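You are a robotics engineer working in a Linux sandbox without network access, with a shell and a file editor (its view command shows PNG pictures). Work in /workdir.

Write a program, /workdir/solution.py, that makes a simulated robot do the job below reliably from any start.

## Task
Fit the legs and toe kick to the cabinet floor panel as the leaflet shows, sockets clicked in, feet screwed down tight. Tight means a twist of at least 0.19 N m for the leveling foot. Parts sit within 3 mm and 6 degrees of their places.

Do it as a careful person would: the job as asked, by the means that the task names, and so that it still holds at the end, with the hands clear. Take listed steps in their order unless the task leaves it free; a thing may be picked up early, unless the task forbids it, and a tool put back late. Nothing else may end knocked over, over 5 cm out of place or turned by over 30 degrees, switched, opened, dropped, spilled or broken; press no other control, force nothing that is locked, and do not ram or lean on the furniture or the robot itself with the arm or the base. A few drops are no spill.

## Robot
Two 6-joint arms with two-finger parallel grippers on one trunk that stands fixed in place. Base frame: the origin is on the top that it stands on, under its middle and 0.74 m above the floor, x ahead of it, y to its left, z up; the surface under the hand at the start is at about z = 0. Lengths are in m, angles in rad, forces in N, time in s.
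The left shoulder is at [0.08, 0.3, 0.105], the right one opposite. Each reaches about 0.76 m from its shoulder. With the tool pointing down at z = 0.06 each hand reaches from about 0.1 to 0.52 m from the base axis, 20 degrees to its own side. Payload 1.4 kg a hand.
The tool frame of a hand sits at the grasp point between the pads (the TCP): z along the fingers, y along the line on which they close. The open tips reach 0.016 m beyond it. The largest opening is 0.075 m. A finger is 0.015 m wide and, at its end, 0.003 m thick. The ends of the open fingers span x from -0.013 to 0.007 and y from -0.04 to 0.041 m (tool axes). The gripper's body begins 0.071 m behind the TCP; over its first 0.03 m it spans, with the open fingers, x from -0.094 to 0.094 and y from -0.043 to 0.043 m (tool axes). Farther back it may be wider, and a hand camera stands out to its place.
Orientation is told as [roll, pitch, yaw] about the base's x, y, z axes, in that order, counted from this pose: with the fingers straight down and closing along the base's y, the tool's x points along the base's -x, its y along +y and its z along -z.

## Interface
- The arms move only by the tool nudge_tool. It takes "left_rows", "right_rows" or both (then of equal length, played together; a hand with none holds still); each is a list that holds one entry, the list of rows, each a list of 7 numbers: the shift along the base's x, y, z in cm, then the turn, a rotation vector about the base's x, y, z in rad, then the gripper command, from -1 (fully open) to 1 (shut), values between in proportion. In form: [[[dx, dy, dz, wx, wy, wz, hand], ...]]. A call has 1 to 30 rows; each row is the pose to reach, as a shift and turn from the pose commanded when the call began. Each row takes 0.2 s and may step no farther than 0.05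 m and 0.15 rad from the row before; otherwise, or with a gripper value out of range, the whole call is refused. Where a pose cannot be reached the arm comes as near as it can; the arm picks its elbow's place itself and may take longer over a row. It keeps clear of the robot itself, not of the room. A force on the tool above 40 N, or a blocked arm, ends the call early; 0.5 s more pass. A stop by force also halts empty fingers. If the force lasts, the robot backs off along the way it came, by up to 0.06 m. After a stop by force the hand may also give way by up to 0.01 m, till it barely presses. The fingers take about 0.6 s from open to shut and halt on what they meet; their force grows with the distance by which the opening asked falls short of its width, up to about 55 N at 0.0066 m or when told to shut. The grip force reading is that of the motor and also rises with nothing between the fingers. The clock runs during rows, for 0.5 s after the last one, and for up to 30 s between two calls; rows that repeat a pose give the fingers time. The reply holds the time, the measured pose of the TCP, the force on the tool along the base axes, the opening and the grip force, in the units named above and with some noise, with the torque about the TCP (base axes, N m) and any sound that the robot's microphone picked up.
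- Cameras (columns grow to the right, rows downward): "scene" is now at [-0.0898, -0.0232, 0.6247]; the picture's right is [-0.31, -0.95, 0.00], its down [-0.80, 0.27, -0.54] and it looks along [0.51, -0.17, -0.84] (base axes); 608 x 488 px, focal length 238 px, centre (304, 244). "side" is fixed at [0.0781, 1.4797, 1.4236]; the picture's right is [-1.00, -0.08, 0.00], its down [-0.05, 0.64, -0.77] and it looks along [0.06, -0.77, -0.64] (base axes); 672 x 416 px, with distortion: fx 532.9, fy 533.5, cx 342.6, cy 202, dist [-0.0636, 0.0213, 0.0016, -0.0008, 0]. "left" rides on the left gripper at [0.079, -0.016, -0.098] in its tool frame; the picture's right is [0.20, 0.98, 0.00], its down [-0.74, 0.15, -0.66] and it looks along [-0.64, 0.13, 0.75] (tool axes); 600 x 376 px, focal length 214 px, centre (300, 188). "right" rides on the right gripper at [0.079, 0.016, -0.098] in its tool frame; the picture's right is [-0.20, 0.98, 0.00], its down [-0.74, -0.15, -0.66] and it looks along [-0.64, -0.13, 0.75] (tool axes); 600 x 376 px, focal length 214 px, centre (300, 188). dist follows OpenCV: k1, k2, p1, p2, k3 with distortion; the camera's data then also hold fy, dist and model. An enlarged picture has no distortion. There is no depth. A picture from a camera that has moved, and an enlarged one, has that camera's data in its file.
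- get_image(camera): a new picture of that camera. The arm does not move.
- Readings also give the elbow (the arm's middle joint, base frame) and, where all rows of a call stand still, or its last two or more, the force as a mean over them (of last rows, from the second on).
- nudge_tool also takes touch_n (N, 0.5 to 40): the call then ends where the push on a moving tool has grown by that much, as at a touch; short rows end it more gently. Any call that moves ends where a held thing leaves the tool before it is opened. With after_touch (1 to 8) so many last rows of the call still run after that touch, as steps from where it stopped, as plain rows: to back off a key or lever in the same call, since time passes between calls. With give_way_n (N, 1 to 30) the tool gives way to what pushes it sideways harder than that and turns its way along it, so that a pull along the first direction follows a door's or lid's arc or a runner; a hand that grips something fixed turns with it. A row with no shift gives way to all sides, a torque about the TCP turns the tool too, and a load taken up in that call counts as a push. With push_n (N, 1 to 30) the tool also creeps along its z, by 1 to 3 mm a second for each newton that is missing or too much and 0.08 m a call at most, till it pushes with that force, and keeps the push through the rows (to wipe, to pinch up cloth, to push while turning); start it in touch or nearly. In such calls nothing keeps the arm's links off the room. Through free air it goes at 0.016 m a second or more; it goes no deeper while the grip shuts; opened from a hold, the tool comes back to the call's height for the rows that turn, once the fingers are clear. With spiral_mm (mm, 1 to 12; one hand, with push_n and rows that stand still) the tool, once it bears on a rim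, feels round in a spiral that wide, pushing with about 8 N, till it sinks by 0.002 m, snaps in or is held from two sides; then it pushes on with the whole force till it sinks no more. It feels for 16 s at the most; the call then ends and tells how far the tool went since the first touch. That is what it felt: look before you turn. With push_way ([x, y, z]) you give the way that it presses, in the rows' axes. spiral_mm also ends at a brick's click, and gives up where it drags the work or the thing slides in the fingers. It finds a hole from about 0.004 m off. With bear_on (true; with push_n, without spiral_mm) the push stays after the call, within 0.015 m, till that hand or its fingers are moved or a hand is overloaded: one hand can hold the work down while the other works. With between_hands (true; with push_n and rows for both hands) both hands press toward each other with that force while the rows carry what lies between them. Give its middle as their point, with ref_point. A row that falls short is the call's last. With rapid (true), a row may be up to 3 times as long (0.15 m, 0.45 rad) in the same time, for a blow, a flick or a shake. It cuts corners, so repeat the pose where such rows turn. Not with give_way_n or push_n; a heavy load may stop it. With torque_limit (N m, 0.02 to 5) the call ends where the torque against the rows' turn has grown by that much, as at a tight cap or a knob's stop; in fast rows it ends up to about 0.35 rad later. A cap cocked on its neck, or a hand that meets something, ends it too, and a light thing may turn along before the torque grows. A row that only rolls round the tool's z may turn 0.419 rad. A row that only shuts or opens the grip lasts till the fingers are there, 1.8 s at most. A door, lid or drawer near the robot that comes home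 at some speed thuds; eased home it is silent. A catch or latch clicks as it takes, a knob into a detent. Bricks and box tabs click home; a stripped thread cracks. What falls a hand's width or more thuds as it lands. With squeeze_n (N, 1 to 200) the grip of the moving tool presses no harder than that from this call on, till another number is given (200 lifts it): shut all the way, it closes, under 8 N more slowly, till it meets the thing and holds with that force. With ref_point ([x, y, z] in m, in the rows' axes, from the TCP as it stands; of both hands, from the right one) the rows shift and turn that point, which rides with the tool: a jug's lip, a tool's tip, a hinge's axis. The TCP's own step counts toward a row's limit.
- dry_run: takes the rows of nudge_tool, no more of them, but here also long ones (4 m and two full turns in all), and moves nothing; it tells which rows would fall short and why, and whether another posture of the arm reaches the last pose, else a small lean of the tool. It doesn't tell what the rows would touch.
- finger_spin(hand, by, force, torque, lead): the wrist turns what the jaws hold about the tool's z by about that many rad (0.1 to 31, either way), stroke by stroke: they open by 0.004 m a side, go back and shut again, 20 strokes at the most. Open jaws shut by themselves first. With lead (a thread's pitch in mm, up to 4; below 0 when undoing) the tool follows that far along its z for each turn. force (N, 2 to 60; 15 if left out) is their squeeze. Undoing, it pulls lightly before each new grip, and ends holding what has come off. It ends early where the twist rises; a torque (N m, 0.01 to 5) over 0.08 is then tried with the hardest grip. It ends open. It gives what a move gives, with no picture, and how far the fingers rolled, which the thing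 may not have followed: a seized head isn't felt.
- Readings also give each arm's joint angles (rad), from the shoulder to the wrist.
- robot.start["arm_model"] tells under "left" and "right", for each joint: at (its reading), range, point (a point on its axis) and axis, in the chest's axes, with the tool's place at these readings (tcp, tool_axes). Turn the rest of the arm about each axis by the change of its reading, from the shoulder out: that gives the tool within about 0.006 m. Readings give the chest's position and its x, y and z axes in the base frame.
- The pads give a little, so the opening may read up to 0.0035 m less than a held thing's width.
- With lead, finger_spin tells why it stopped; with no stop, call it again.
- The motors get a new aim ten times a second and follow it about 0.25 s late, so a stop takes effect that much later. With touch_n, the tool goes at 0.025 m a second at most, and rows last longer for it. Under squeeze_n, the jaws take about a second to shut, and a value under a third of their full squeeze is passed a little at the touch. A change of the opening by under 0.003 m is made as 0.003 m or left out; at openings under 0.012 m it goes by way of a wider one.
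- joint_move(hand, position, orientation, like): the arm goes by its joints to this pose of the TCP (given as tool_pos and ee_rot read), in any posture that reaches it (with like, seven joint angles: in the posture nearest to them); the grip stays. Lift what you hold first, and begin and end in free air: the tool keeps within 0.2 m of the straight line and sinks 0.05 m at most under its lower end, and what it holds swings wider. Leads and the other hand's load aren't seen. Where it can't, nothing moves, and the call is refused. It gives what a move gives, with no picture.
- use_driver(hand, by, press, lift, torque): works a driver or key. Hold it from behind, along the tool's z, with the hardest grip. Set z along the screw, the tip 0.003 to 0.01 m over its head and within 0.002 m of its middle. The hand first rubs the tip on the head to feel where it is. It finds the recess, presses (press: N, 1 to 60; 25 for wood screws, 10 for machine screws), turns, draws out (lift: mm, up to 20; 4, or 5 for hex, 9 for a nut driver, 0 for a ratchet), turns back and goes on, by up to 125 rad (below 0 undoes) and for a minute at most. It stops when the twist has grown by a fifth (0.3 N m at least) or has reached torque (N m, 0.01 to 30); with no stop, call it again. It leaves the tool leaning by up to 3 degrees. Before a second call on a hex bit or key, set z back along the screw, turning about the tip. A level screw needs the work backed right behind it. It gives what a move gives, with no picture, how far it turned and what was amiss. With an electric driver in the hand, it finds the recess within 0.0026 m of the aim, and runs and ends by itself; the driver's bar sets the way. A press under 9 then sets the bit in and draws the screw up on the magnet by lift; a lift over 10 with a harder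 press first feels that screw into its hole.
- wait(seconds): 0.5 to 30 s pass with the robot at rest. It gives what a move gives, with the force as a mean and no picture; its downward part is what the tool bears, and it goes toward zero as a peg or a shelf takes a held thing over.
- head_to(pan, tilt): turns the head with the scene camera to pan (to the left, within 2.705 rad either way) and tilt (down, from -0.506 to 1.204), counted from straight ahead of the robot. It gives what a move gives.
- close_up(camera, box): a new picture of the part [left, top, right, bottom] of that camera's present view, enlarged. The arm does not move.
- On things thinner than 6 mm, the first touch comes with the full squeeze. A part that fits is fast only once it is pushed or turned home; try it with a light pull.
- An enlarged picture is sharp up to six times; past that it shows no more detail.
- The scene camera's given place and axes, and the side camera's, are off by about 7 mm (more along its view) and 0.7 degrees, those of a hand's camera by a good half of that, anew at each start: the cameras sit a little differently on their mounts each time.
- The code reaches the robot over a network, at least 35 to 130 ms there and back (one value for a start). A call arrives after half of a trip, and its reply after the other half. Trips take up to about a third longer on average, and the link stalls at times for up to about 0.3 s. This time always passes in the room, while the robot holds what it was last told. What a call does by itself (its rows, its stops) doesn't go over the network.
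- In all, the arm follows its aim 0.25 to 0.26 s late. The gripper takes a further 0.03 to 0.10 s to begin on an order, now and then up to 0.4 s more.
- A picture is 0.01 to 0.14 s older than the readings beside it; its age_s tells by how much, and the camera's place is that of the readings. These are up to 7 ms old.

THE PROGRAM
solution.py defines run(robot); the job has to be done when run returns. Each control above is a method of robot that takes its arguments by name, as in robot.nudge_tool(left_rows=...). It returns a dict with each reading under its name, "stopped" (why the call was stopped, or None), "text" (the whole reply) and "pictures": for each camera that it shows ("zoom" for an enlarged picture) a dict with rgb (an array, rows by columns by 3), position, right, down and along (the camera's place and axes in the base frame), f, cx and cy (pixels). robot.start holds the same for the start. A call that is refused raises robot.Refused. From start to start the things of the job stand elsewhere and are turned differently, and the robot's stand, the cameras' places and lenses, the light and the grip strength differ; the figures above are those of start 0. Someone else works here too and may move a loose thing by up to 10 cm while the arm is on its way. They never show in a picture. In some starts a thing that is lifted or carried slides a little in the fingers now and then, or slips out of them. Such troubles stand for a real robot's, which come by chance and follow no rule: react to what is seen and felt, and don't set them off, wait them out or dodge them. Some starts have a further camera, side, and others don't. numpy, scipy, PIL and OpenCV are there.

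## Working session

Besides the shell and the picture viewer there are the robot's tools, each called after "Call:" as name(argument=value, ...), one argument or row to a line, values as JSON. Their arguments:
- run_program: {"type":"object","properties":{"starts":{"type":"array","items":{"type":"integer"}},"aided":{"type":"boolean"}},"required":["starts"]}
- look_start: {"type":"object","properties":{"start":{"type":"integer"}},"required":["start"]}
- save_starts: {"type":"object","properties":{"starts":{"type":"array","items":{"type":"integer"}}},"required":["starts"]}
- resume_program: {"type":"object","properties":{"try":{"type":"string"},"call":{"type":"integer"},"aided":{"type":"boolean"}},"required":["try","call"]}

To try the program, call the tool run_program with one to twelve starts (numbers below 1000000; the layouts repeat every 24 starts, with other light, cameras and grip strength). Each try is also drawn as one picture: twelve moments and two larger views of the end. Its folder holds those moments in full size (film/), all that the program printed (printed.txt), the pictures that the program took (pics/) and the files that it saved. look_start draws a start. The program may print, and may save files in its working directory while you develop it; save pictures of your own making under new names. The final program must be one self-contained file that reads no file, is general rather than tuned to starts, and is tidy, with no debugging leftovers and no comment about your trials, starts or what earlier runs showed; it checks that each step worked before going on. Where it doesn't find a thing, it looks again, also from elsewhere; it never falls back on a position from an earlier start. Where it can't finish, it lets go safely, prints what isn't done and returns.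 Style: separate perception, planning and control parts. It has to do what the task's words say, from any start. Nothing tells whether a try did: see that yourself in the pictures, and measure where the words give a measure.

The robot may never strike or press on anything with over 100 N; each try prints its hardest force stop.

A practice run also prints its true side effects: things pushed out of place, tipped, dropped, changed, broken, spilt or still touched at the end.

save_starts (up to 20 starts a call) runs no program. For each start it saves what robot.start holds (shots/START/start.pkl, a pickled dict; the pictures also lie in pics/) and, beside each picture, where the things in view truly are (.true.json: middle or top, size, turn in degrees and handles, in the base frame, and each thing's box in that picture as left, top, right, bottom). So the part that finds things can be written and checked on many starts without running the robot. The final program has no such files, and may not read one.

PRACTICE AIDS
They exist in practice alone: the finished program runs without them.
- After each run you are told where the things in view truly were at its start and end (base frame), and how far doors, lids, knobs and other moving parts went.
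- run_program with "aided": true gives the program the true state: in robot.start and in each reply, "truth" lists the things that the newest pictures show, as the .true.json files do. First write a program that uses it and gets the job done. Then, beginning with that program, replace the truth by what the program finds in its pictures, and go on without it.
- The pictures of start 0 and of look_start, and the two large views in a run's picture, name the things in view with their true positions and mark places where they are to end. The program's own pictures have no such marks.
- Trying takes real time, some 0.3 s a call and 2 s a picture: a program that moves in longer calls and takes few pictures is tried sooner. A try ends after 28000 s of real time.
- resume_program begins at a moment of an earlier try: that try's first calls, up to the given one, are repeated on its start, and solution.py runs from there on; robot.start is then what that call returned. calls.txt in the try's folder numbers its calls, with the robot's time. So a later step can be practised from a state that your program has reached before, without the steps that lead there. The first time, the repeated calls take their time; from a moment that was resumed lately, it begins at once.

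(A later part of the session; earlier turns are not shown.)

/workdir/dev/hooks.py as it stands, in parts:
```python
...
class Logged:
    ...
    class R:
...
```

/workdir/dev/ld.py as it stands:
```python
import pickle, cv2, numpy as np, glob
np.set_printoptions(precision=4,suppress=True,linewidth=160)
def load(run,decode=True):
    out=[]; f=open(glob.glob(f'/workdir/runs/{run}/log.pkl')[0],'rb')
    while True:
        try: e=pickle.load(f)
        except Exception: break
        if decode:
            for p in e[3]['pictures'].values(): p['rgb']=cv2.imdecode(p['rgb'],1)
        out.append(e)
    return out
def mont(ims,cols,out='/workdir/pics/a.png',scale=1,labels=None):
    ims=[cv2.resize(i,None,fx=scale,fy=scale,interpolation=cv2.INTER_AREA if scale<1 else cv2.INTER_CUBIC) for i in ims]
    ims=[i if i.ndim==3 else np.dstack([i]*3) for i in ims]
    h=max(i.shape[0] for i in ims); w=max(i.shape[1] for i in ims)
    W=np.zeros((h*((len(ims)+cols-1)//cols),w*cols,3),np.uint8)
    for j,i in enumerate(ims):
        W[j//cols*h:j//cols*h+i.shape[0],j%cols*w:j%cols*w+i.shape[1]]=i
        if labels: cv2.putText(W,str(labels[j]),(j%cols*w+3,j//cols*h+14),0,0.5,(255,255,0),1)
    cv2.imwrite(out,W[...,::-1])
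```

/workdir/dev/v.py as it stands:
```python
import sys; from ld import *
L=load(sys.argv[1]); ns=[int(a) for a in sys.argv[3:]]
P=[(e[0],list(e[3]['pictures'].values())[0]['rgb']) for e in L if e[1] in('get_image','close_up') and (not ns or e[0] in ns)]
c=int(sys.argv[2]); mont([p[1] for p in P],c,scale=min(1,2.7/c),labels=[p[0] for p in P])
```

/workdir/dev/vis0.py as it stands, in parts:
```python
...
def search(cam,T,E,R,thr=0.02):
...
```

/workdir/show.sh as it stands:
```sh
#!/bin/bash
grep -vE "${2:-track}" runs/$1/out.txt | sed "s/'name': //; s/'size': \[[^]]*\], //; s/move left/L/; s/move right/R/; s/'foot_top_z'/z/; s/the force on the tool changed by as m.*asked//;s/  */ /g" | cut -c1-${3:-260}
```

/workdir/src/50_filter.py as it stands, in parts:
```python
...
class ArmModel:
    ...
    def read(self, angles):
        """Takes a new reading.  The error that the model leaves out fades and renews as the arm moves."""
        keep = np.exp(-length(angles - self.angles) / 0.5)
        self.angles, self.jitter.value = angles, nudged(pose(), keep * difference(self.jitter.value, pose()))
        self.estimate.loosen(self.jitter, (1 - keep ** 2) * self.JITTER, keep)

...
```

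```bash
cd /workdir; ./show.sh 037_start52 track 215 | awk -F'[][ ]' '$2>=170 && $2<=200' | grep -vE "try|spin" | cut -c1-250;  ./show.sh 037_start52 track 215 | awk -F'[][ ]' '$2>=276 && $2<=330' | grep -E "CARRY|REFUSED|pushed|SETBACK"; grep -E "CARRY|REFUSED" runs/037_start65/out.txt | head -12 | cut -c1-200
```

```text
[170 584s] R t 343.9 tool [ 217.2 -301.3 91. ] lead [ 440 485 -536 -155 -14 -261] F [1.2, -1.0, 2.5] T [0.11, -0.05, 0.12] w 0.0383 
[173 594s] R t 347.9 tool [ 211.9 -303.2 59.9] lead [ 8 18 -119 111 12 16] F [0.7, 1.3, 2.1] T [-0.08, 0.07, -0.05] w 0.0383 
[176 605s] R t 352.0 tool [ 212.8 -303.1 52.7] lead [ -3 7 -25 25 -2 0] F [-1.5, 1.5, 4.2] T [0.0, 0.1, -0.09] w 0.0383 
[176 605s] at [ 0.45 0.38 -1.54 4.42 -5.14 1.67]
[177 608s] R t 353.4 tool [ 213.2 -303.1 51.3] lead [ 1 4 5 -5 2 2] F [1.5, 0.0, 3.7] T [-0.04, 0.14, 0.06] w 0.0383 
[177 608s] at [ 0.76 0.35 -2.9 3.68 -2.5 1.08]
[178 620s] R t 358.8 tool [ 212.9 -302.6 49.1] lead [ 3 10 13 34 -18 -3] F [-0.5, -4.3, -0.2] T [-0.01, 0.01, 0.05] w 0.0383 
[178 620s] at [ 0.42 0.81 -5.15 4.38 -0.76 -2.54]
[179 624s] R t 360.2 tool [ 213.7 -303.3 49.4] lead [ 5 11 14 38 -19 1] F [3.2, -0.6, 7.2] T [0.11, 0.24, 0.05] w 0.0383 
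[180 627s] R t 361.4 tool [ 209.4 -302.5 45.6] lead [ 0 6 14 -32 9 -2] F [2.3, 0.6, 16.8] T [-0.03, 0.14, 0.04] w 0.0383 
[181 630s] R t 362.7 tool [ 213.2 -302.9 48.3] lead [ -7 44 76 82 -82 -14] F [2.2, -1.7, 3.2] T [0.06, 0.03, 0.06] w 0.0383 
[181 630s] pushed 28 [ 1.22 0.43 4.17 0.37 -15.02 -1.57] 
[183 635s] at [ 0.6 -0.93 -5.65 2.16 -13.44 -6.73]
[184 647s] R t 368.9 tool [ 213. -302.1 47.5] lead [ -9 -20 18 1 -13 -4] F [2.0, -2.1, 4.1] T [0.11, -0.01, 0.03] w 0.0383 
[185 650s] R t 370.3 tool [ 213.6 -303.6 47.9] lead [ -8 3 24 35 -42 -15] F [-2.1, 4.0, 6.5] T [-0.13, 0.08, -0.11] w 0.0383 
[186 654s] R t 371.5 tool [ 209.3 -302.5 44.6] lead [-15 -4 12 -31 -9 -19] F [-1.2, -0.5, 17.6] T [-0.12, 0.05, 0.0] w 0.0383 
[187 657s] R t 372.7 tool [ 213.6 -303.2 48.2] lead [ -12 42 89 101 -108 -21] F [3.8, 2.3, 1.7] T [-0.11, 0.21, -0.02] w 0.0383 
[187 657s] pushed 33 [ 2.2 -0.86 4.11 -10.23 -15.76 -3.61] 
[189 660s] at [ 0.71 -1.1 -6.07 -8.97 -14.42 -5.69]
[190 674s] R t 379.0 tool [ 212.9 -304. 46.8] lead [ 13 -18 17 6 -1 8] F [-1.6, 0.9, 5.8] T [-0.01, 0.02, -0.12] w 0.0383 
[191 678s] R t 380.3 tool [ 213.6 -303.9 47.5] lead [ 0 12 22 39 -33 -3] F [-0.7, 1.6, 7.4] T [0.02, 0.21, -0.09] w 0.0383 
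[192 680s] R t 381.5 tool [ 209.6 -302.3 44.7] lead [ -8 -3 13 -29 1 -10] F [4.0, -1.5, 15.1] T [-0.05, 0.11, 0.05] w 0.0383 
[193 683s] R t 382.9 tool [ 214.1 -303.3 48.1] lead [ -10 43 100 118 -115 -17] F [3.7, 0.0, 0.9] T [0.06, 0.32, -0.05] w 0.0383 
[193 683s] pushed 37 [ 2.61 -0.41 3.95 -7.94 -13.34 -1.24] 
[194 685s] MOVED leg post 0.56 [-0.03 -3.34 -0.49 1.69 -0.5 -0.15]
[195 688s] at [ 0.6 -0.82 -6.04 -7.43 -12.56 -6.23]
[196 703s] R t 389.2 tool [ 213.1 -303.7 47.1] lead [14 -3 10 12 -2 23] F [-0.9, 0.4, 4.6] T [0.02, 0.09, -0.05] w 0.0383 
[196 703s] at [ 1.19 -0.5 -7.02 -4.29 -10.54 1.18]
[197 706s] R t 390.4 tool [ 216.1 -304. 55.3] lead [ -5 6 53 17 -39 5] F [-1.0, -0.1, -13.4] T [-0.03, -0.18, 0.02] w 0.0383 
[198 709s] R t 391.3 tool [ 212.1 -303.1 51.6] lead [ 2 -3 -9 -8 12 -15] F [-1.1, 0.6, -4.5] T [-0.09, -0.16, -0.26] w 0.0383 ANCHOR 
[277 1094s] SETBACK the leg socket doesn't go in 
[278 1097s] SETBACK no hand can do this with the leg socket 
[287 1120s] CARRY right leg socket [ 0.3 -0.22 0.02] [ 0.21 -0.3 0.01] True 2.608278486055253 [ 0.87 -9.97 9.97]
[311 1209s] pushed 28 [-0.27 -0.56 -0.39 -0.02 -0.97 -1.67] heard: snap
[314 1215s] CARRY left kick board clip [ 0.35 0.25 -0. ] [ 0.35 -0.04 0.02] True 8.743486281930284 [ -5.24 -19.54 -29.69]
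[56 289s] CARRY right leg socket [0.1  0.13 0.  ] [ 0.35 -0.03  0.01] True 3.60837260724809 [ 22.64 -10.56 128.4 ]
[83 365s] CARRY right leg socket [0.29 0.16 0.  ] [ 0.35 -0.3   0.01] True 4.1966235921942525 [-31.26   0.   177.27]
[112 444s] CARRY left leg socket [ 0.27  0.28 -0.  ] [ 0.22 -0.03  0.01] True 3.378651458494777 [ 0.87 -9.97  9.97]
[142 521s] REFUSED right [0.16 0.22 0.03] [1.44 0.78 1.1  0.77 1.82 0.52]
[143 522s] REFUSED right [0.16 0.23 0.04] [1.22 0.93 0.89 1.16 1.22 1.95]
[144 523s] REFUSED right [0.16 0.22 0.03] [1.41 0.73 1.19 0.66 1.64 0.18]
[145 523s] REFUSED right [0.16 0.22 0.03] [1.43 0.75 1.16 0.7  1.74 0.35]
[146 524s] REFUSED right [0.16 0.23 0.04] [1.18 0.88 1.07 0.99 1.05 1.92]
[147 525s] REFUSED right [0.16 0.22 0.03] [1.42 0.59 1.5  0.32 1.68 0.17]
[148 526s] REFUSED right [0.16 0.23 0.03] [1.46 0.83 1.01 0.87 1.9  0.7 ]
[148 526s] CARRY right leg socket [ 0.16  0.23 -0.  ] [ 0.22 -0.3   0.01] True 9.408735983596408 [ 10.47  39.07 -28.76]
[318 1273s] CARRY left kick board clip [ 0.38  0.26 -0.  ] [ 0.35 -0.04  0.02] True 8.37326163206304 [  26.1     6.99 -148.02]
```

```bash
cd /workdir; grep -E "CARRY|REFUSED" runs/037_start52/out.txt | head -14 | cut -c1-170; cd dev; cat > x.py <<'EOF'
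from ld import *
L=load('037_start52',False)
for e in L[176:182]+L[196:199]:
    print(e[0],e[1],[l for l in e[3]['text'].split('\n') if not l.startswith(('left','right','chest','head','t:','truth'))],e[3]['right_joint angles'],[ (t['centre'],t['yaw'],t.get('tilt')) for t in e[3].get('truth') or [] if 'socket' in t['name'] and t['centre'][1]<-.2 and t['centre'][0]<.3])
EOF
python x.py; python v.py 037_start52 3 174 175 182 183 194 195
```

```text
[50 264s] CARRY left leg socket [0.27 0.29 0.  ] [ 0.35 -0.04  0.01] True 4.052801205951616 [ -6.98 -19.18 -39.59]
[93 410s] CARRY right leg socket [ 0.1   0.15 -0.  ] [ 0.35 -0.31  0.01] True 4.408601022931946 [ 19.17 -13.42 108.72]
[123 483s] CARRY left leg socket [ 0.29  0.16 -0.  ] [ 0.22 -0.04  0.01] True 3.6026279214451282 [  0. -10.   0.]
[152 549s] CARRY right leg socket [0.2 0.2 0. ] [ 0.22 -0.31  0.01] True 5.753720517518801 [ 13.08 -28.05  48.82]
[287 1120s] CARRY right leg socket [ 0.3  -0.22  0.02] [ 0.21 -0.3   0.01] True 2.608278486055253 [ 0.87 -9.97  9.97]
[314 1215s] CARRY left kick board clip [ 0.35  0.25 -0.  ] [ 0.35 -0.04  0.02] True 8.743486281930284 [ -5.24 -19.54 -29.69]
[344 1305s] CARRY left kick board clip [ 0.41  0.16 -0.  ] [ 0.1  -0.08  0.  ] False 11.83395402593319 [ 0.  0. 20.]
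[363 1344s] CARRY right kick board clip [ 0.1  -0.08  0.  ] [ 0.34 -0.31  0.02] True 6.882575591176304 [ 0.  0. 10.]
[390 1410s] CARRY right leg post [ 0.41 -0.43  0.  ] [ 0.35 -0.04  0.02] True 1.3285626269741417 [ -3.49 -19.8  -19.8 ]
[420 1492s] CARRY right leg post [ 0.34 -0.43  0.  ] [ 0.34 -0.31  0.02] True 1.7944430895701622 [ -6.98 -19.18 -39.59]
[449 1578s] CARRY right leg post [ 0.27 -0.43  0.  ] [ 0.22 -0.03  0.02] True 1.4850963089351301 [ -5.24 -19.54 -29.69]
[482 1664s] CARRY right leg post [ 0.2  -0.43  0.  ] [ 0.21 -0.3   0.02] True 3.679660254794879 [ -1.75  -9.9  -19.95]
[513 1733s] CARRY right toe kick board [0.37 0.08 0.  ] [ 0.39 -0.18  0.03] True 3.271344840211226 [-15.69 -15.69 -89.  ]
[556 1871s] CARRY right leveling foot [ 0.37 -0.52 -0.  ] [ 0.35 -0.04  0.11] True 2.014410300830815 [-12.21 -17.44 -69.25]
176 nudge_tool [] [0.269, -0.686, 0.0, 2.557, 0.974, 2.04, 1.096] [([0.224, -0.303, 0.036], -150.0, 0)]
177 nudge_tool [] [0.272, -0.682, 0.0, 2.559, 0.97, 2.044, 1.101] [([0.224, -0.304, 0.035], -150.0, 0)]
178 nudge_tool [] [0.272, -0.679, 0.0, 2.567, 0.962, 2.042, 1.103] [([0.224, -0.304, 0.033], -151.0, 0)]
179 nudge_tool [] [0.269, -0.684, 0.0, 2.567, 0.96, 2.042, 1.1] [([0.224, -0.304, 0.033], -151.0, 0)]
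180 nudge_tool [] [0.271, -0.681, 0.0, 2.58, 0.963, 2.033, 1.1] [([0.224, -0.304, 0.032], -151.0, 1)]
181 nudge_tool [] [0.278, -0.691, 0.0, 2.576, 0.955, 2.049, 1.107] [([0.224, -0.304, 0.032], -151.0, 1)]
196 nudge_tool [] [0.279, -0.689, 0.0, 2.58, 0.948, 2.053, 1.091] [([0.224, -0.304, 0.031], -150.0, 1)]
197 nudge_tool [] [0.279, -0.675, 0.0, 2.543, 0.97, 2.058, 1.084] [([0.226, -0.305, 0.039], -150.0, 1)]
198 joint_move [] [0.278, -0.674, 0.0, 2.553, 0.977, 2.044, 1.096] [([0.223, -0.303, 0.035], -150.0, 0)]
```

View /workdir/pics/a.png

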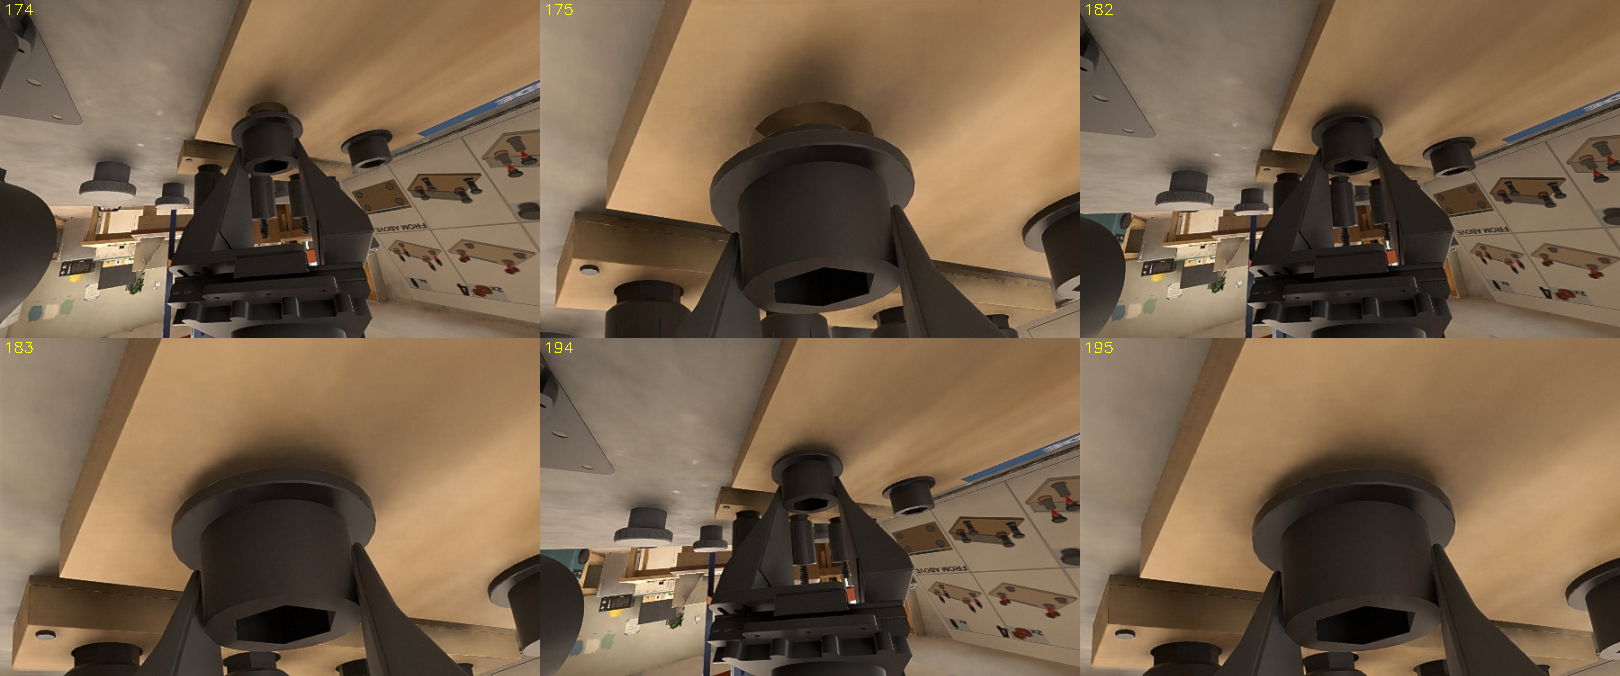

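```bash
cd /workdir/dev; cat > x.py <<'EOF'
from ld import *
import re
for run,ns in (('037_start52',range(176,199)),('037_start65',range(165,200))):
  L=load(run,False)
  for n in ns:
    e=L[n]
    if e[1] in('nudge_tool','dry_run'):
        m=re.search(r'out of reach.*',e[3]['text'])
        if m or e[1]=='dry_run': print(e[0],e[1],len(e[2]['right_rows'][0]),np.round(e[2]['right_rows'][0][-1],2),m[0][:200] if m else e[3]['text'][:200])
EOF
python x.py; sed -n 1,79p ../src/30_kinematics.py
```

```text
180 nudge_tool 8 [-7.41  0.05 -3.65  0.03  0.33  0.03  1.  ] out of reach, approached as far as the arm can: row 3 (row 3: the arm would meet the robot's body; short by 0.015 m and 0.052 rad)
186 nudge_tool 8 [-8.78 -0.02 -4.06  0.03  0.39  0.03  1.  ] out of reach, approached as far as the arm can: row 3 (row 3: the arm would meet the robot's body; short by 0.018 m and 0.07 rad)
192 nudge_tool 8 [-9.92 -0.02 -4.34  0.04  0.44  0.03  1.  ] out of reach, approached as far as the arm can: row 3 (row 3: the arm would meet the robot's body; short by 0.025 m and 0.105 rad)
165 dry_run 8 [  5.95 -54.05  -4.98  -0.04   0.01  -1.61   1.  ] every row is in reach
166 dry_run 8 [  5.92 -54.06  -6.99  -0.04   0.01  -1.61   1.  ] every row is in reach
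180 nudge_tool 8 [-5.95 -0.5  -3.59 -0.08  0.29 -0.01  1.  ] out of reach, approached as far as the arm can: row 3 (row 3: the arm would meet the robot's body; short by 0.019 m and 0.07 rad)
186 nudge_tool 8 [-7.07 -0.54 -4.09 -0.09  0.34 -0.01  1.  ] out of reach, approached as far as the arm can: row 3 (row 3: the arm would meet the robot's body; short by 0.02 m and 0.087 rad)
192 nudge_tool 8 [-7.96 -0.6  -4.45 -0.1   0.38 -0.    1.  ] out of reach, approached as far as the arm can: row 3 (row 3: the arm would meet the robot's body; short by 0.016 m and 0.07 rad)


# ======================================================================================
# Kinematics
# ======================================================================================

class Chain:
    """The six joints of one arm: a turning base, three parallel hinges, a wrist swing and a roll."""

    JOINTS = [0, 1, 3, 4, 5, 6]
    LEVEL = np.array([0, 0, np.pi / 2, 0, np.pi / 2, 0])
    MASSES = np.array([1.3, 0.9, 0.3, 0.35, 0.7])

    def __init__(self, model, chest):
        self.limits = np.array(model["range"])[self.JOINTS]
        self.start = self.zero = np.array(model["at"])[self.JOINTS]
        self.points = np.array(model["point"])[self.JOINTS] + chest
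        self.axes = np.array(model["axis"])[self.JOINTS]
        self.axes /= length(self.axes)[:, None]
        self.tool = pose(nearest_rotation(np.transpose(model["tool_axes"])), np.add(model["tcp"], chest))
        tool, axes, points = self.frames(self.LEVEL)
        self.zero, self.points, self.axes = self.LEVEL, points, np.round(axes)
        self.tool = pose(np.round(tool[:3, :3]), tool[:3, 3])
        self.base = points[0, :2]
        self.wrist = np.array([points[4, 0], self.base[1], points[5, 2]])

    def frames(self, angles):
        """The tool's pose and each joint's axis and place, for one posture or a stack of them."""
        angles = np.asarray(angles, float)
        turn, place = np.eye(3), np.zeros(angles.shape[:-1] + (3,))
        axes, points = [], []
        for i, (axis, point) in enumerate(zip(self.axes, self.points)):
            axes.append(np.broadcast_to(turn @ axis, place.shape))
            points.append(turn @ point + place)
            cross = np.cross(np.eye(3), axis)
            angle = (angles[..., i] - self.zero[i])[..., None, None]
            turn = turn @ (np.eye(3) + np.sin(angle) * cross + (1 - np.cos(angle)) * (cross @ cross))
            place = points[-1] - turn @ point
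        return pose(turn, place) @ self.tool, np.stack(axes, axis=-2), np.stack(points, axis=-2)

    def forward(self, angles):
        return self.frames(angles)[0]

    def weight_torques(self, angles):
        tool, axes, points = self.frames(angles)
        centres = [(points[..., 1, :] + points[..., 2, :]) / 2, (points[..., 2, :] + points[..., 3, :]) / 2,
                   points[..., 3, :], points[..., 4, :], tool[..., :3, 3] - 0.11 * tool[..., :3, 2]]
        torques = np.zeros(np.shape(angles))
        for link, (centre, mass) in enumerate(zip(centres, self.MASSES), start=1):
            levers = centre[..., None, :] - points[..., :link + 1, :]
            torques[..., :link + 1] += (np.cross(levers, -9.8 * mass * Z) * axes[..., :link + 1, :]).sum(axis=-1)
        return torques

    def backward(self, tool):
        """Joint angles for tool poses, elbow up; an elbow angle of zero where the arm is too short."""
        hand = tool @ inverse(self.tool)
        wrist = hand[..., :3, :3] @ self.wrist + hand[..., :3, 3]
        out = wrist[..., :2] - self.base
        bearing = np.arctan2(out[..., 1], out[..., 0])
        local = spin(-bearing)[..., :3, :3] @ hand[..., :3, :3]
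        pitch = np.arctan2(-local[..., 2, 0], local[..., 0, 0])
        swing = np.arcsin(np.clip(local[..., 1, 0], -1, 1))
        roll = np.arctan2(-local[..., 1, 2], local[..., 1, 1])
        plane = self.points[:, 0] - self.base[0] + 1j * self.points[:, 2]
        upper, fore = plane[2] - plane[1], plane[3] - plane[2]
        span = length(out) + 1j * wrist[..., 2] - (self.wrist[0] - self.points[3, 0]) * np.exp(-1j * pitch) - plane[1]
        bend = np.arccos(np.clip((abs(span) ** 2 - abs(upper) ** 2 - abs(fore) ** 2) / (2 * abs(upper * fore)), -1, 1))
        shoulder = np.angle(upper * (abs(upper) + abs(fore) * np.exp(-1j * bend)) / span)
        elbow = bend - np.angle(upper / fore)
        turns = [bearing * self.axes[0, 2], shoulder, elbow, wrapped(pitch - shoulder - elbow),
                 swing * self.axes[4, 2], roll * self.axes[5, 0]]
        angles = np.stack(turns, axis=-1) + self.zero
        angles[..., 2] *= bend > 0
        return angles

    def slack(self, angles):
        """How far the posture is from the nearest joint stop or from a stretched elbow."""
        room = np.minimum(angles - self.limits[:, 0], self.limits[:, 1] - angles).min(axis=-1)
        return np.minimum(room, angles[..., 2] - 0.55)
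```

```bash
cd /workdir; ./show.sh 037_start53 NOTHING 190 | awk -F'[][ ]' '$2>=86 && $2<=96' | grep -vE "try|spin|floor panel|foot|post|clip"; echo; ./show.sh 037_start54 NOTHING 190 | awk -F'[][ ]' '$2>=82 && $2<=90' | grep -vE "try|spin|floor panel|foot|post|clip"
```

```text
[86 364s] R t 200.1 tool [182.5 184. 85.7] lead [-233 -235 226 26 -62 532] F [-3.4, -13.9, -4.0] T [0.12, 0.05, -0.04] w 0.0636 
[87 366s] track leg socket q 0.78 n 106 s 4.6 d 0.19 [185 189 0] True err [-7.3 0.5 0.5] yaw -12.0 tilt 0/0.1
[87 367s] track leg socket q 0.71 n 113 s 0.6 d 0.24 [288 153 0] True err [-4.9 -1.5 -0.1] yaw -2.9 tilt 0/0.1
[87 367s] track leg socket q 0.65 n 74 s 0.7 d 0.27 [285 233 0] True err [-4.7 -1.3 0.2] yaw -15.0 tilt 0/0.2
[88 368s] track leg socket q 0.76 n 106 s 3.2 d 0.19 [185 188 0] True err [-6.6 -0.6 0.4] yaw -12.0 tilt 0/0.1
[88 368s] track leg socket q 0.81 n 142 s 1.4 d 0.19 [185 188 0] True err [-6.5 -0.6 0.2] yaw -0.5 tilt 0/0.1
[89 371s] R t 204.0 tool [184. 183.2 54. ] lead [ 1 3 -111 105 15 26] F [2.0, 4.6, 1.7] T [-0.09, 0.01, 0.01] w 0.0636 
[90 372s] track leg socket q 0.72 n 143 s 10.0 d 0.17 [187 188 1] True err [-5.4 -0.5 0.5] yaw -0.5 tilt 0/0.1
[90 372s] track leg socket q 0.72 n 118 s 1.6 d 0.22 [288 152 0] True err [-5. -2.1 0.1] yaw -3.1 tilt 0/0.1
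[90 372s] track leg socket q 0.71 n 51 s 5.7 d 0.25 [286 232 0] True err [-4.4 -1.5 0.2] yaw -15.1 tilt 0/0.2
[91 375s] R t 207.4 tool [183.6 182.4 33.8] lead [ 1 -6 -59 61 -2 0] F [-0.5, 4.8, 0.9] T [-0.08, 0.04, -0.02] w 0.0636 
[91 375s] pick miss [ 0.5 -1.6 -1.88 -11.14 3.36 -2.75] [ 0.51 -0.52 2.12 -1.99 -0.48 -0.97]
[92 379s] R t 210.8 tool [181.9 182. 30.6] lead [-1 -2 -3 -4 2 1] F [2.0, 8.6, 1.8] T [-0.15, 0.05, -0.01] w 0.0636 
[92 379s] pick miss [ -1.2 -2.03 -5.09 -11.02 5.6 1.86] [-0.33 -1.94 -1.45 -7.5 2.32 -0.04]
[93 383s] R t 214.2 tool [182.6 187.4 40.6] lead [ -1 -4 34 -23 -1 -2] F [2.0, 9.9, 2.8] T [-0.18, 0.0, 0.06] w 0.0636 
[93 383s] pick miss [-0.49 3.37 4.85 8.2 -1.33 0.15] [-0.67 0.42 1.95 -3.4 1.65 0.04]
[93 383s] SETBACK the fingers don't get round the leg socket 
[94 384s] R t 215.3 tool [183. 188.1 67.3] lead [ -1 -1 120 -111 1 0] F [-1.6, -6.1, -4.1] T [0.08, -0.06, -0.01] w 0.0636 
[94 384s] checkpoint 94 []
[94 385s] CARRY right leg socket [0.19 0.19 0. ] [ 0.35 -0.31 0.01] True 4.136646250455548 [ 6.98 -19.18 39.59]
[95 386s] R t 217.0 tool [183.1 186.1 86.8] lead [ -2 -2 83 -89 -51 -164] F [-0.6, -1.8, 0.5] T [0.06, 0.03, 0.08] w 0.0636 
[96 387s] track leg socket q 0.77 n 143 s 3.3 d 0.19 [185 189 0] True err [-7.1 -0. -0.4] yaw -0.4 tilt 0/0.1
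[96 387s] track leg socket q 0.71 n 115 s 0.0 d 0.24 [288 152 0] True err [-5.1 -1.8 0. ] yaw -3.0 tilt 0/0.1
[96 388s] track leg socket q 0.74 n 77 s 0.6 d 0.27 [285 233 0] True err [-4.7 -1.4 0.2] yaw -15.0 tilt 0/0.2

[82 326s] R t 176.5 tool [213.9 180.6 83.7] lead [ -52 -75 -21 139 -82 -272] F [0.4, -0.7, 0.7] T [-0.12, 0.12, 0.12] w 0.064 
[83 328s] track leg socket q 0.79 n 107 s 4.6 d 0.18 [216 192 0] True err [7.9 4.8 0.5] yaw 2.0 tilt 0/0.3
[83 328s] track leg socket q 0.70 n 105 s 0.4 d 0.23 [301 168 0] True err [9.4 2.9 0.2] yaw -22.0 tilt 0/0.1
[83 328s] track leg socket q 0.70 n 100 s 2.3 d 0.25 [215 292 0] True err [8.5 4.1 0.4] yaw 1.0 tilt 0/0.2
[84 330s] track leg socket q 0.75 n 107 s 0.4 d 0.18 [217 191 0] True err [8.5 3.6 0.1] yaw 2.0 tilt 0/0.2
[84 330s] track leg socket q 0.79 n 142 s 0.4 d 0.18 [217 191 0] True err [8.5 3.6 0.1] yaw 0.2 tilt 0/0.2
[85 332s] R t 180.3 tool [212.9 185.7 59.7] lead [ -4 -8 -65 69 -14 -31] F [0.2, -0.1, 2.3] T [-0.09, 0.03, -0.01] w 0.064 
[86 334s] track leg socket q 0.77 n 144 s 9.7 d 0.17 [217 190 0] True err [9.3 2.9 0. ] yaw 0.2 tilt 0/0.2
[86 334s] track leg socket q 0.72 n 83 s 0.6 d 0.22 [301 168 0] True err [9.4 2.6 0.3] yaw -22.0 tilt 0/0.2
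[86 334s] track leg socket q 0.70 n 77 s 4.0 d 0.23 [215 292 0] True err [9. 4.1 0.2] yaw 0.9 tilt 0/0.1
[87 337s] R t 183.7 tool [214. 187.6 37.3] lead [ 3 -3 -50 67 -2 1] F [0.5, 1.6, 3.0] T [-0.1, 0.03, 0.01] w 0.064 
[87 337s] pick miss [ 1.26 1.3 2.56 3.94 -1.62 -2.65] [ 1.31 1.01 10.64 11.7 -3.99 -1.12]
[88 341s] R t 186.9 tool [211.7 186.1 33.1] lead [-1 18 -4 -2 2 3] F [1.3, 3.2, 2.3] T [-0.14, 0.02, 0.02] w 0.064 
[88 341s] pick miss [-1.05 -0.16 -1.67 0.88 0.74 4.41] [ 0.58 0.9 9.47 12.14 -3.62 1.08]
[89 343s] R t 188.1 tool [211.6 185.5 30. ] lead [ 1 13 -1 -2 1 3] F [0.6, -0.2, 1.2] T [-0.09, 0.05, -0.01] w 0.0518 
[89 343s] gripped 0.0518 0.04
[89 343s] SETBACK the fingers missed the leg socket 
[90 344s] R t 189.3 tool [211.5 185.5 29.9] lead [ 0 13 -1 -2 1 2] F [0.4, -0.1, 1.7] T [-0.04, -0.01, -0.04] w 0.0717 
```

```bash
cd /workdir; ./show.sh 037_start54 NOTHING 190 | awk -F'[][ ]' '$2>=345 && $2<=381' | grep -vE "try|floor panel|foot|socket|clip" | cut -c1-200 | head -70
```

```text
[346 1110s] R t 603.7 tool [ 286.1 -420. 78.3] lead [ 3 -15 -102 124 1 3] F [0.3, 0.5, 1.8] T [0.01, 0.14, -0.02] w 0.0598 
[346 1110s] pick miss [ 1.53 -1.09 3.66 -3.5 -12.65 -4.1 ] [ 1.09 -0.87 3.47 0.26 -0.56 0.51]
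[347 1113s] R t 607.2 tool [ 284.1 -419.1 76. ] lead [ 0 6 4 -6 -2 4] F [-0.3, -0.9, 2.1] T [0.05, 0.09, 0.03] w 0.0598 
[347 1113s] pick miss [-0.42 -0.13 1.33 -6.04 -6.98 0.86] [ 0.8 -0.96 4.41 -2.76 -4.06 0.95]
[348 1115s] R t 608.9 tool [ 284.2 -418.8 75.2] lead [ 0 4 13 -11 -1 3] F [-1.6, 0.3, 2.1] T [0.06, 0.04, 0.06] w 0.035 
[348 1115s] gripped 0.035 0.036
[349 1118s] R t 610.5 tool [ 283.3 -419. 135.1] lead [ 3 15 244 -268 -1 3] F [0.1, 1.1, -3.0] T [-0.04, -0.09, 0.0] w 0.035 
[350 1119s] track leg post q 0.56 n 101 s 1.5 d 0.18 [ 286 -424 64] True err [7.9 1.2 0.4] yaw -0.5 tilt 1/0.6
[350 1119s] track leg post q 0.08 n 77 s 0.3 d 0.23 [ 288 -422 4] False err [ 8.5 3. -59.9] yaw 0.0 tilt 1/0.1
[351 1121s] track leg post q 0.61 n 102 s 1.7 d 0.18 [ 287 -423 65] True err [8.1 1.6 0.7] yaw -0.5 tilt 1/0.4
[351 1122s] track leg post q 0.00 n 62 s 0.4 d 0.23 [ 287 -423 4] False err [ 8.3 2.4 -59.9] yaw 0.0 tilt 1/0.1
[351 1123s] spin leg post None 
[351 1123s] SETBACK the picture doesn't tell how the leg post is turned 
[352 1126s] R t 612.9 tool [ 281.7 -417.6 156.2] lead [ 2 -7 59 -67 -1 -2] F [-2.1, 0.9, -3.4] T [-0.04, -0.08, 0.01] w 0.035 
[352 1126s] checkpoint 352 []
[353 1127s] track leg post q 0.58 n 101 s 0.9 d 0.18 [ 285 -422 85] True err [7.2 1.7 0.4] yaw -0.5 tilt 1/0.6
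[353 1128s] track leg post q 0.68 n 77 s 5.2 d 0.25 [ 362 -302 23] True err [7.8 2.8 0.8] yaw 0.1 tilt 0/0.2
[353 1128s] track leg post q 0.08 n 94 s 7.0 d 0.25 [ 288 -422 4] False err [-61.5 3.2 0. ] yaw 0.0 tilt 0/0.0
[354 1131s] track leg post q 0.63 n 102 s 1.0 d 0.18 [ 285 -422 86] True err [7.1 1.4 0.7] yaw -0.4 tilt 1/0.4
[354 1131s] track leg post q 0.02 n 70 s 7.3 d 0.25 [ 288 -422 4] False err [-61.5 3. 0.1] yaw -0.0 tilt 0/0.1
[354 1131s] spin leg post 0 
[354 1131s] track leg post q 0.66 n 121 s 0.3 d 0.18 [ 285 -422 86] True err [7.1 1.6 0.7] yaw -0.6 tilt 1/0.3
[355 1166s] R t 625.8 tool [ 256. -415. 210.5] lead [ 94 426 -204 202 170 321] F [3.3, 0.8, 2.6] T [0.02, 0.08, -0.06] w 0.035 
[356 1169s] R t 628.1 tool [ 301.6 -199.6 189.7] lead [-892 -490 382 -309 6 209] F [-5.2, -3.0, -6.6] T [0.09, -0.07, -0.01] w 0.035 
[357 1172s] R t 629.9 tool [229.4 -43.4 155.7] lead [-545 -120 -18 135 88 154] F [1.6, -0.7, 1.1] T [-0.1, 0.14, -0.02] w 0.035 
[358 1174s] track leg post q 0.59 n 141 s 0.4 d 0.18 [232 -37 85] True err [8.3 3.5 0. ] yaw -0.1 tilt 1/0.9
[358 1174s] track leg post q 0.55 n 146 s 1.6 d 0.30 [363 -32 22] True err [8.8 2.7 0.3] yaw -0.6 tilt 0/0.1
[359 1177s] track leg post q 0.61 n 142 s 0.5 d 0.18 [232 -37 85] True err [8.4 3.4 0.5] yaw -0.2 tilt 1/0.9
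[359 1177s] track leg post q 0.65 n 146 s 0.8 d 0.30 [363 -32 22] True err [9. 2.7 0.1] yaw -0.6 tilt 0/0.0
[360 1182s] R t 634.1 tool [230.2 -38.9 122.3] lead [ -8 6 -147 134 -1 4] F [2.6, 4.1, 3.0] T [-0.07, 0.06, -0.01] w 0.035 
[361 1188s] R t 637.2 tool [232. -37.6 123.1] lead [ 3 -1 15 -13 4 3] F [0.8, 1.1, 2.3] T [-0.08, 0.06, 0.04] w 0.035 
[362 1189s] track leg post q 0.58 n 141 s 0.1 d 0.18 [233 -30 53] True err [9. 3.5 0. ] yaw -1.1 tilt 1/0.7
[362 1190s] track leg post q 0.53 n 147 s 2.4 d 0.27 [363 -32 22] True err [9.3 2.5 0.4] yaw -0.6 tilt 0/0.1
[363 1191s] track leg post q 0.66 n 142 s 0.3 d 0.18 [233 -30 53] True err [8.7 3.5 1.2] yaw -1.0 tilt 1/0.6
[363 1192s] track leg post q 0.64 n 147 s 8.0 d 0.27 [363 -32 23] True err [9.4 2.5 0.5] yaw -0.5 tilt 0/0.1
[364 1199s] R t 641.6 tool [231.2 -37.8 110. ] lead [ -1 1 -41 40 -1 -1] F [0.8, 1.8, 1.8] T [-0.09, 0.07, 0.0] w 0.035 
[364 1199s] at [-0.34 0.28 -6.72 1.87 -1.18 0.94]
[364 1199s] at [-0.34 0.28 -6.72 1.87 -1.18 0.94]
[364 1199s] at [-0.34 0.28 -6.72 1.87 -1.18 0.94]
[365 1203s] R t 643.0 tool [230.8 -37.8 94. ] lead [ -2 -1 -51 53 3 -1] F [0.8, 1.1, 1.8] T [-0.08, 0.09, 0.02] w 0.035 
[366 1209s] R t 645.2 tool [231.2 -38.1 92.1] lead [ -3 0 10 -16 -3 1] F [1.0, 0.3, 12.2] T [0.14, -0.08, -0.01] w 0.035 
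[367 1213s] R t 646.4 tool [231. -37.8 92.5] lead [-2 42 38 14 6 -2] F [-1.0, -0.8, 3.1] T [0.03, -0.01, 0.01] w 0.035 
[368 1215s] R t 647.3 tool [230.6 -37.7 92.6] lead [-2 12 8 4 3 0] F [1.4, 0.7, 0.2] T [-0.04, -0.03, 0.04] w 0.035 
[368 1215s] pushed 12 [-1.12 0.3 -0.13 0.56 1.15 2.79] 
[369 1218s] R t 648.5 tool [230.6 -37.7 92.6] lead [-1 0 -1 0 2 2] F [1.7, 0.1, -0.1] T [-0.04, 0.0, 0.01] w 0.0598 
[370 1219s] R t 650.1 tool [231.9 -37.6 158.4] lead [ 5 1 260 -262 3 5] F [-3.1, -1.8, -4.2] T [0.08, -0.06, -0.02] w 0.0598 
[371 1220s] track leg post q 0.68 n 128 s 1.5 d 0.24 [233 -32 22] True err [ 8.8 2.8 -0.1] yaw -0.2 tilt 0/0.2
[371 1220s] track leg post q 0.57 n 147 s 0.3 d 0.30 [363 -32 22] True err [9.4 2.6 0.1] yaw -0.5 tilt 0/0.1
[371 1220s] FITTED leg post [-0.09 -0.2 -0.09 -0.73 -5.17 0.04]
[371 1220s] checkpoint 371 []
[373 1221s] CARRY right leg post [ 0.29 -0.42 0. ] [ 0.23 -0.3 0.02] True 4.090308599179688 [-0.87 -9.97 -9.97]
[374 1222s] R t 652.0 tool [277.7 -44.3 169.5] lead [115 10 -1 104 -5 24] F [-0.4, 1.3, -1.6] T [0.02, 0.07, -0.06] w 0.0598 
[375 1224s] R t 655.0 tool [ 279.5 -378. 159.3] lead [1158 144 -166 -237 -61 -294] F [1.9, 0.0, 0.9] T [-0.05, -0.04, 0.0] w 0.0598 
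[376 1225s] R t 656.0 tool [ 277.8 -418. 140. ] lead [ 96 -109 27 29 9 256] F [-5.3, 4.0, -3.8] T [0.02, 0.13, -0.05] w 0.0598 
[377 1226s] track leg post q 0.07 n 146 s 1.4 d 0.25 [ 287 -422 4] False err [-63. 2.7 -0.2] yaw -0.0 tilt 0/0.1
[377 1226s] track leg post q 0.67 n 135 s 0.8 d 0.28 [ 363 -303 22] True err [8.4 2.7 0.3] yaw 0.3 tilt 0/0.3
[378 1228s] track leg post q 0.03 n 145 s 0.3 d 0.25 [ 287 -422 4] False err [-62.7 3. 0.1] yaw 0.0 tilt 0/0.0
[378 1228s] SETBACK the leg post is not where it was 
[378 1228s] checkpoint 378 []
[379 1231s] R t 659.7 tool [ 165.9 -191.8 176.1] lead [-934 724 -376 16 136 -494] F [1.8, -1.6, 3.7] T [0.04, -0.01, 0.11] w 0.0749 
[380 1233s] track leg post q 0.62 n 127 s 5.9 d 0.34 [229 -32 21] True err [ 4.7 3.8 -1.5] yaw 0.9 tilt 0/0.4
[380 1233s] track leg post q 0.59 n 74 s 1.0 d 0.38 [ 363 -299 23] True err [9.2 5.9 0.5] yaw 1.2 tilt 0/0.5
[380 1233s] track leg post q 0.60 n 71 s 7.3 d 0.42 [359 -29 21] True err [ 5.1 6.2 -0.8] yaw 0.6 tilt 0/0.3
[380 1234s] missing ['leg post']
[381 1237s] R t 664.0 tool [ 188.9 -450.8 197.3] lead [1289 -399 323 -103 -200 171] F [-0.4, 0.9, -0.8] T [0.1, 0.02, 0.02] w 0.0749 
```

```bash
cd /workdir; grep -E "FOUND (leg post|leveling)|MOVED (leg post|leveling)|FORGET" runs/037_start54/out.txt | cut -c1-170 | head -30; python - <<'EOF'
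import glob,re
for f in sorted(glob.glob('/workdir/runs/03[67]_start*/out.txt')):
    t=open(f).read()
    bad=[l[:120] for l in t.split('\n') if 'FOUND' in l and (m:=re.search(r'err \[([^\]]*)\]',l)) and max(abs(float(x)) for x in m[1].split())>26]
    for b in bad: print(f[14:25],b)
EOF
```

```text
[44 207s]     FOUND leg post q 0.82 n 83 s 4.7 d 0.30 [ 225 -423    4] True err [14.8  2.4 -0.2] yaw -0.0 tilt 0/0.1
[44 207s]     FOUND leg post q 0.71 n 145 s 2.6 d 0.31 [ 294 -421    5] True err [13.9  4.   0.7] yaw 0.0 tilt 0/0.1
[44 207s]     FOUND leg post q 0.70 n 145 s 21.1 d 0.31 [ 286 -422    5] True err [5.9 3.5 1.1] yaw 0.5 tilt 0/0.2
[44 207s]     FOUND leg post q 0.67 n 146 s 5.2 d 0.37 [ 428 -424    4] True err [8.4 1.5 0.1] yaw -0.6 tilt 0/0.1
[46 225s]     FOUND leveling foot q 0.68 n 47 s 0.0 d 0.35 [ 390 -512    0] True err [ 8.2  1.5 -0. ] yaw -1.0 tilt 0/0.0
[46 225s]     FOUND leveling foot q 0.61 n 82 s 1.0 d 0.31 [ 217 -543    0] True err [7.4 2.5 0.2] yaw 4.0 tilt 0/0.1
[46 225s]     FOUND leveling foot q 0.56 n 80 s 4.2 d 0.30 [ 138 -512    0] True err [7.  3.  0.2] yaw 4.0 tilt 0/0.1
[46 225s]     FOUND leveling foot q 0.53 n 93 s 0.5 d 0.42 [ 400 -628   -1] True err [ 7.8 -0.2 -1.1] yaw -5.0 tilt 0/0.3
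[268 874s] FORGET leveling foot [ 0.39 -0.51 -0.  ]
[314 1023s]     FOUND leveling foot q 0.53 n 96 s 0.5 d 0.37 [ 390 -513    0] True err [ 8.4  1.2 -0.1] yaw -1.0 tilt 0/0.0
[339 1093s] FORGET leveling foot [ 0.39 -0.51 -0.  ]
[342 1098s]     FOUND leveling foot q 0.61 n 69 s 0.5 d 0.32 [ 391 -512    0] True err [ 8.6  1.7 -0.1] yaw -1.0 tilt 0/0.1
[388 1255s]     FOUND leg post q 0.60 n 146 s 0.1 d 0.33 [ 358 -422    4] True err [ 7.8  2.5 -0.1] yaw -0.0 tilt 0/0.0
036_start39 [42 89s]     FOUND leg socket q 0.54 n 53 s 1.4 d 0.32 [ 7 37  0] True err [-148.8 -114.4   -0.4] yaw 18.0 tilt 0/0.2
037_start51 [441 1324s]     FOUND toe kick board q 0.70 n 260 s 0.9 d 0.63 [262 699   4] True err [-100.1  618.8   -0. ] yaw 81.5 ti
037_start51 [531 1637s]     FOUND toe kick board q 0.70 n 246 s 0.2 d 0.70 [589 789   4] True err [227.5 708.6   0. ] yaw 44.6 tilt 
037_start55 [3 8s]     FOUND floor panel q 0.83 n 260 s 39.9 d 0.44 [ 287 -202    0] True err [-12.5 -31.7   0.2] yaw -2.8 tilt 0/0.
037_start65 [32 182s]     FOUND leg post q 0.57 n 63 s 2.9 d 0.42 [ 538 -332    4] True err [118.2  93.   -0.1] yaw -0.2 tilt 0/0.2
037_start67 [482 1497s]     FOUND toe kick board q 0.89 n 258 s 5.2 d 0.49 [407  48   4] True err [ 42.1 -23.3  -0.1] yaw -1.0 tilt 
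037_start67 [613 1909s]     FOUND toe kick board q 0.73 n 203 s 9.4 d 0.71 [408 599   4] True err [ 42.6 527.7   0. ] yaw 47.2 tilt 
037_start67 [704 2178s]     FOUND toe kick board q 0.78 n 248 s 6.2 d 0.52 [667 -31   4] True err [ 302.3 -103.6    0. ] yaw 4.3 til
```

```bash
cd /workdir/dev; cat > x.py <<'EOF'
from ld import *
import glob,re
from scipy.spatial.transform import Rotation as R
for d in sorted(glob.glob('/workdir/runs/03[567]_start*')):
    run=d.split('/')[-1]
    try: L=load(run,False)
    except Exception: continue
    last={}
    for e in L:
        if e[1]!='nudge_tool' or not e[3].get('truth'): continue
        r=e[3]; h='left' if 'left_rows' in e[2] else 'right'; g=e[2][h+'_rows'][0][-1][-1]
        if g<.99: last.pop(h,None); continue
        p=np.array(r[h+'_tool_pos']); M=R.from_euler('xyz',r[h+'_ee_rot']).as_matrix()
        c=[t for t in r['truth'] if any(k in t['name'] for k in('socket','clip','post','foot','toe'))]
        if not c: continue
        t=min(c,key=lambda t:np.linalg.norm(t['centre']-p)) if h not in last else min([t for t in c if t['name']==last[h][0]] or c,key=lambda t:np.linalg.norm(t['centre']-p))
        rel=M.T@(t['centre']-p)
        if h in last and t['name']==last[h][0]:
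            dd=rel-last[h][1]; last[h][2]+=1
            if abs(dd[2])>.0065 and np.linalg.norm(dd)<.08 and t['name']!='toe kick board' or 'left the tool' in r['text']: print(run,e[0],t['name'],'move',last[h][2],np.round(1e3*dd),'z',t['centre'][2],'tilt',t.get('tilt'),'LEFT' if 'left the tool' in r['text'] else '')
            last[h][1]=rel
        else: last[h]=[t['name'],rel,0]
EOF
python x.py | head -60
```

```text
035_start0 132 leg socket move 3 [ 15. -11.   7.] z 0.101 tilt 4 
035_start11 84 leg socket move 10 [10. -1.  7.] z 0.027 tilt 0 
035_start11 156 leg socket move 20 [-4. -1.  7.] z 0.027 tilt 0 
035_start11 237 leg socket move 1 [ -7.   2. -39.] z 0.027 tilt 0 
035_start11 241 leg socket move 3 [-0. -4. 12.] z 0.027 tilt 0 
035_start11 247 leg socket move 7 [2. 1. 7.] z 0.027 tilt 0 
035_start11 248 leg socket move 8 [ 2. -0. 15.] z 0.027 tilt 0 
035_start11 471 leveling foot move 1 [ 7.  6. -7.] z 0.129 tilt 1 
035_start11 476 leveling foot move 1 [ 7.  5. -7.] z 0.128 tilt 1 
035_start11 486 leveling foot move 1 [ 7.  6. -7.] z 0.126 tilt 0 
035_start11 491 leveling foot move 1 [ 7.  6. -7.] z 0.125 tilt 1 
035_start4 642 leveling foot move 1 [16. -9. -8.] z 0.132 tilt 1 
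035_start4 647 leveling foot move 1 [18. -9. -8.] z 0.131 tilt 1 
035_start4 652 leveling foot move 1 [16. -9. -8.] z 0.13 tilt 1 
035_start4 657 leveling foot move 1 [17. -9. -8.] z 0.129 tilt 0 
035_start4 662 leveling foot move 1 [ 16. -10.  -8.] z 0.127 tilt 1 
035_start4 840 leveling foot move 1 [ 24. -15.  -8.] z 0.132 tilt 1 
035_start4 845 leveling foot move 1 [ 23. -15.  -7.] z 0.131 tilt 1 
035_start4 850 leveling foot move 1 [ 23. -15.  -8.] z 0.129 tilt 1 
035_start4 855 leveling foot move 1 [ 23. -15.  -7.] z 0.128 tilt 0 
035_start4 860 leveling foot move 1 [ 22. -14.  -7.] z 0.127 tilt 1 
036_start24 110 leg socket move 18 [ 7.  2. 10.] z 0.036 tilt 3 
036_start24 111 leg socket move 19 [-7. -1. -9.] z 0.036 tilt 3 
036_start24 144 leg socket move 3 [-13. -26.  10.] z 0.096 tilt 5 
036_start24 182 leg socket move 3 [-13. -16. -10.] z 0.125 tilt 9 
036_start24 195 leg socket move 12 [-10.   3.   7.] z 0.027 tilt 1 
036_start24 196 leg socket move 13 [ 8. -4. -7.] z 0.027 tilt 1 
036_start24 214 leg socket move 3 [-27. -15.  17.] z 0.075 tilt 1 
036_start24 494 leveling foot move 2 [-5.  7. 10.] z 0.137 tilt 9 
036_start24 495 leveling foot move 3 [  4.  24. -10.] z 0.171 tilt 1 
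036_start24 516 leveling foot move 1 [-16. -15.  15.] z 0.132 tilt 2 
036_start24 521 leveling foot move 1 [-17. -18.  17.] z 0.131 tilt 1 
036_start24 526 leveling foot move 1 [-16. -17.  16.] z 0.13 tilt 1 
036_start24 531 leveling foot move 1 [-17. -17.  16.] z 0.129 tilt 2 
036_start24 536 leveling foot move 1 [-16. -18.  16.] z 0.128 tilt 1 
036_start24 541 leveling foot move 1 [-17. -17.  16.] z 0.126 tilt 2 
036_start24 588 leveling foot move 2 [-19.   6.  17.] z 0.177 tilt 9 
036_start24 695 leveling foot move 3 [ 12.  21. -14.] z 0.171 tilt 1 
036_start24 719 leveling foot move 1 [-25. -25.  10.] z 0.132 tilt 1 
036_start24 724 leveling foot move 1 [-25. -25.  10.] z 0.131 tilt 1 
036_start24 729 leveling foot move 1 [-25. -26.  10.] z 0.13 tilt 2 
036_start24 734 leveling foot move 1 [-25. -25.  10.] z 0.129 tilt 1 
036_start24 739 leveling foot move 1 [-25. -24.   9.] z 0.127 tilt 2 
036_start24 744 leveling foot move 1 [-25. -25.  10.] z 0.126 tilt 2 
036_start25 164 leg socket move 3 [-10.  -8.  15.] z 0.098 tilt 4 
036_start25 232 leg socket move 3 [-19. -15.  16.] z 0.075 tilt 1 
036_start25 498 leveling foot move 2 [-7. -1. 10.] z 0.16 tilt 9 
036_start25 519 leveling foot move 1 [-16.   8.  11.] z 0.132 tilt 0 
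036_start25 524 leveling foot move 1 [-16.   8.  10.] z 0.131 tilt 1 
036_start25 529 leveling foot move 1 [-16.   8.  10.] z 0.13 tilt 1 
036_start25 534 leveling foot move 1 [-16.   9.  11.] z 0.129 tilt 1 
036_start25 539 leveling foot move 1 [-16.   8.  11.] z 0.128 tilt 1 
036_start25 544 leveling foot move 1 [-15.   8.  10.] z 0.127 tilt 1 
036_start25 549 leveling foot move 1 [-15.   7.  10.] z 0.126 tilt 1 
036_start25 716 leveling foot move 1 [-23.  14.   9.] z 0.132 tilt 0 
036_start25 721 leveling foot move 1 [-25.  15.   9.] z 0.131 tilt 1 
036_start25 726 leveling foot move 1 [-25.  15.  10.] z 0.13 tilt 2 
036_start25 731 leveling foot move 1 [-25.  15.   9.] z 0.129 tilt 1 
036_start25 736 leveling foot move 1 [-23.  15.   9.] z 0.128 tilt 2 
036_start25 741 leveling foot move 1 [-23.  14.   9.] z 0.127 tilt 2 
```

```bash
cd /workdir; python - <<'EOF'
import glob,re
import numpy as np
for f in sorted(glob.glob('/workdir/runs/03[567]_start*/out.txt')):
    out=[]
    for l in open(f):
        m=re.search(r'\[(\d+) .*MOVED (\D+) \S+ \[([^\]]*)\]',l)
        if m:
            v=np.array(m[3].split(),float)
            if abs(v[2])>3.5 or np.linalg.norm(v[3:5])>100: out.append('%s %s %s'%(m[1],m[2].split()[-1],np.round(v).astype(int).tolist()))
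    if out: print(f[14:25],*out,sep=' | ')
EOF
```

```text
035_start0/ | 476 post [-3, 10, -4, -12, 17, -1] | 505 board [-1, -3, -4, 4, 68, 4]
035_start4/ | 498 board [-1, 4, -5, 4, 67, 3] | 525 board [0, -1, -5, -9, 70, -2] | 537 board [0, 5, -29, 58, -9, 9] | 552 board [0, -6, -5, -39, 69, -6] | 578 board [0, -1, -5, -14, 70, -1] | 720 board [4, -2, -4, 6, 13, 21]
036_start24 | 36 panel [-16, -8, -11, -8, 59, 52] | 50 panel [17, -8, 9, 13, -25, -3] | 295 panel [5, 1, 4, -3, -9, 1]
037_start62 | 85 socket [0, 0, -4, 13, 8, -23]
037_start67 | 208 clip [0, 0, -13, 32, 184, 174]
```

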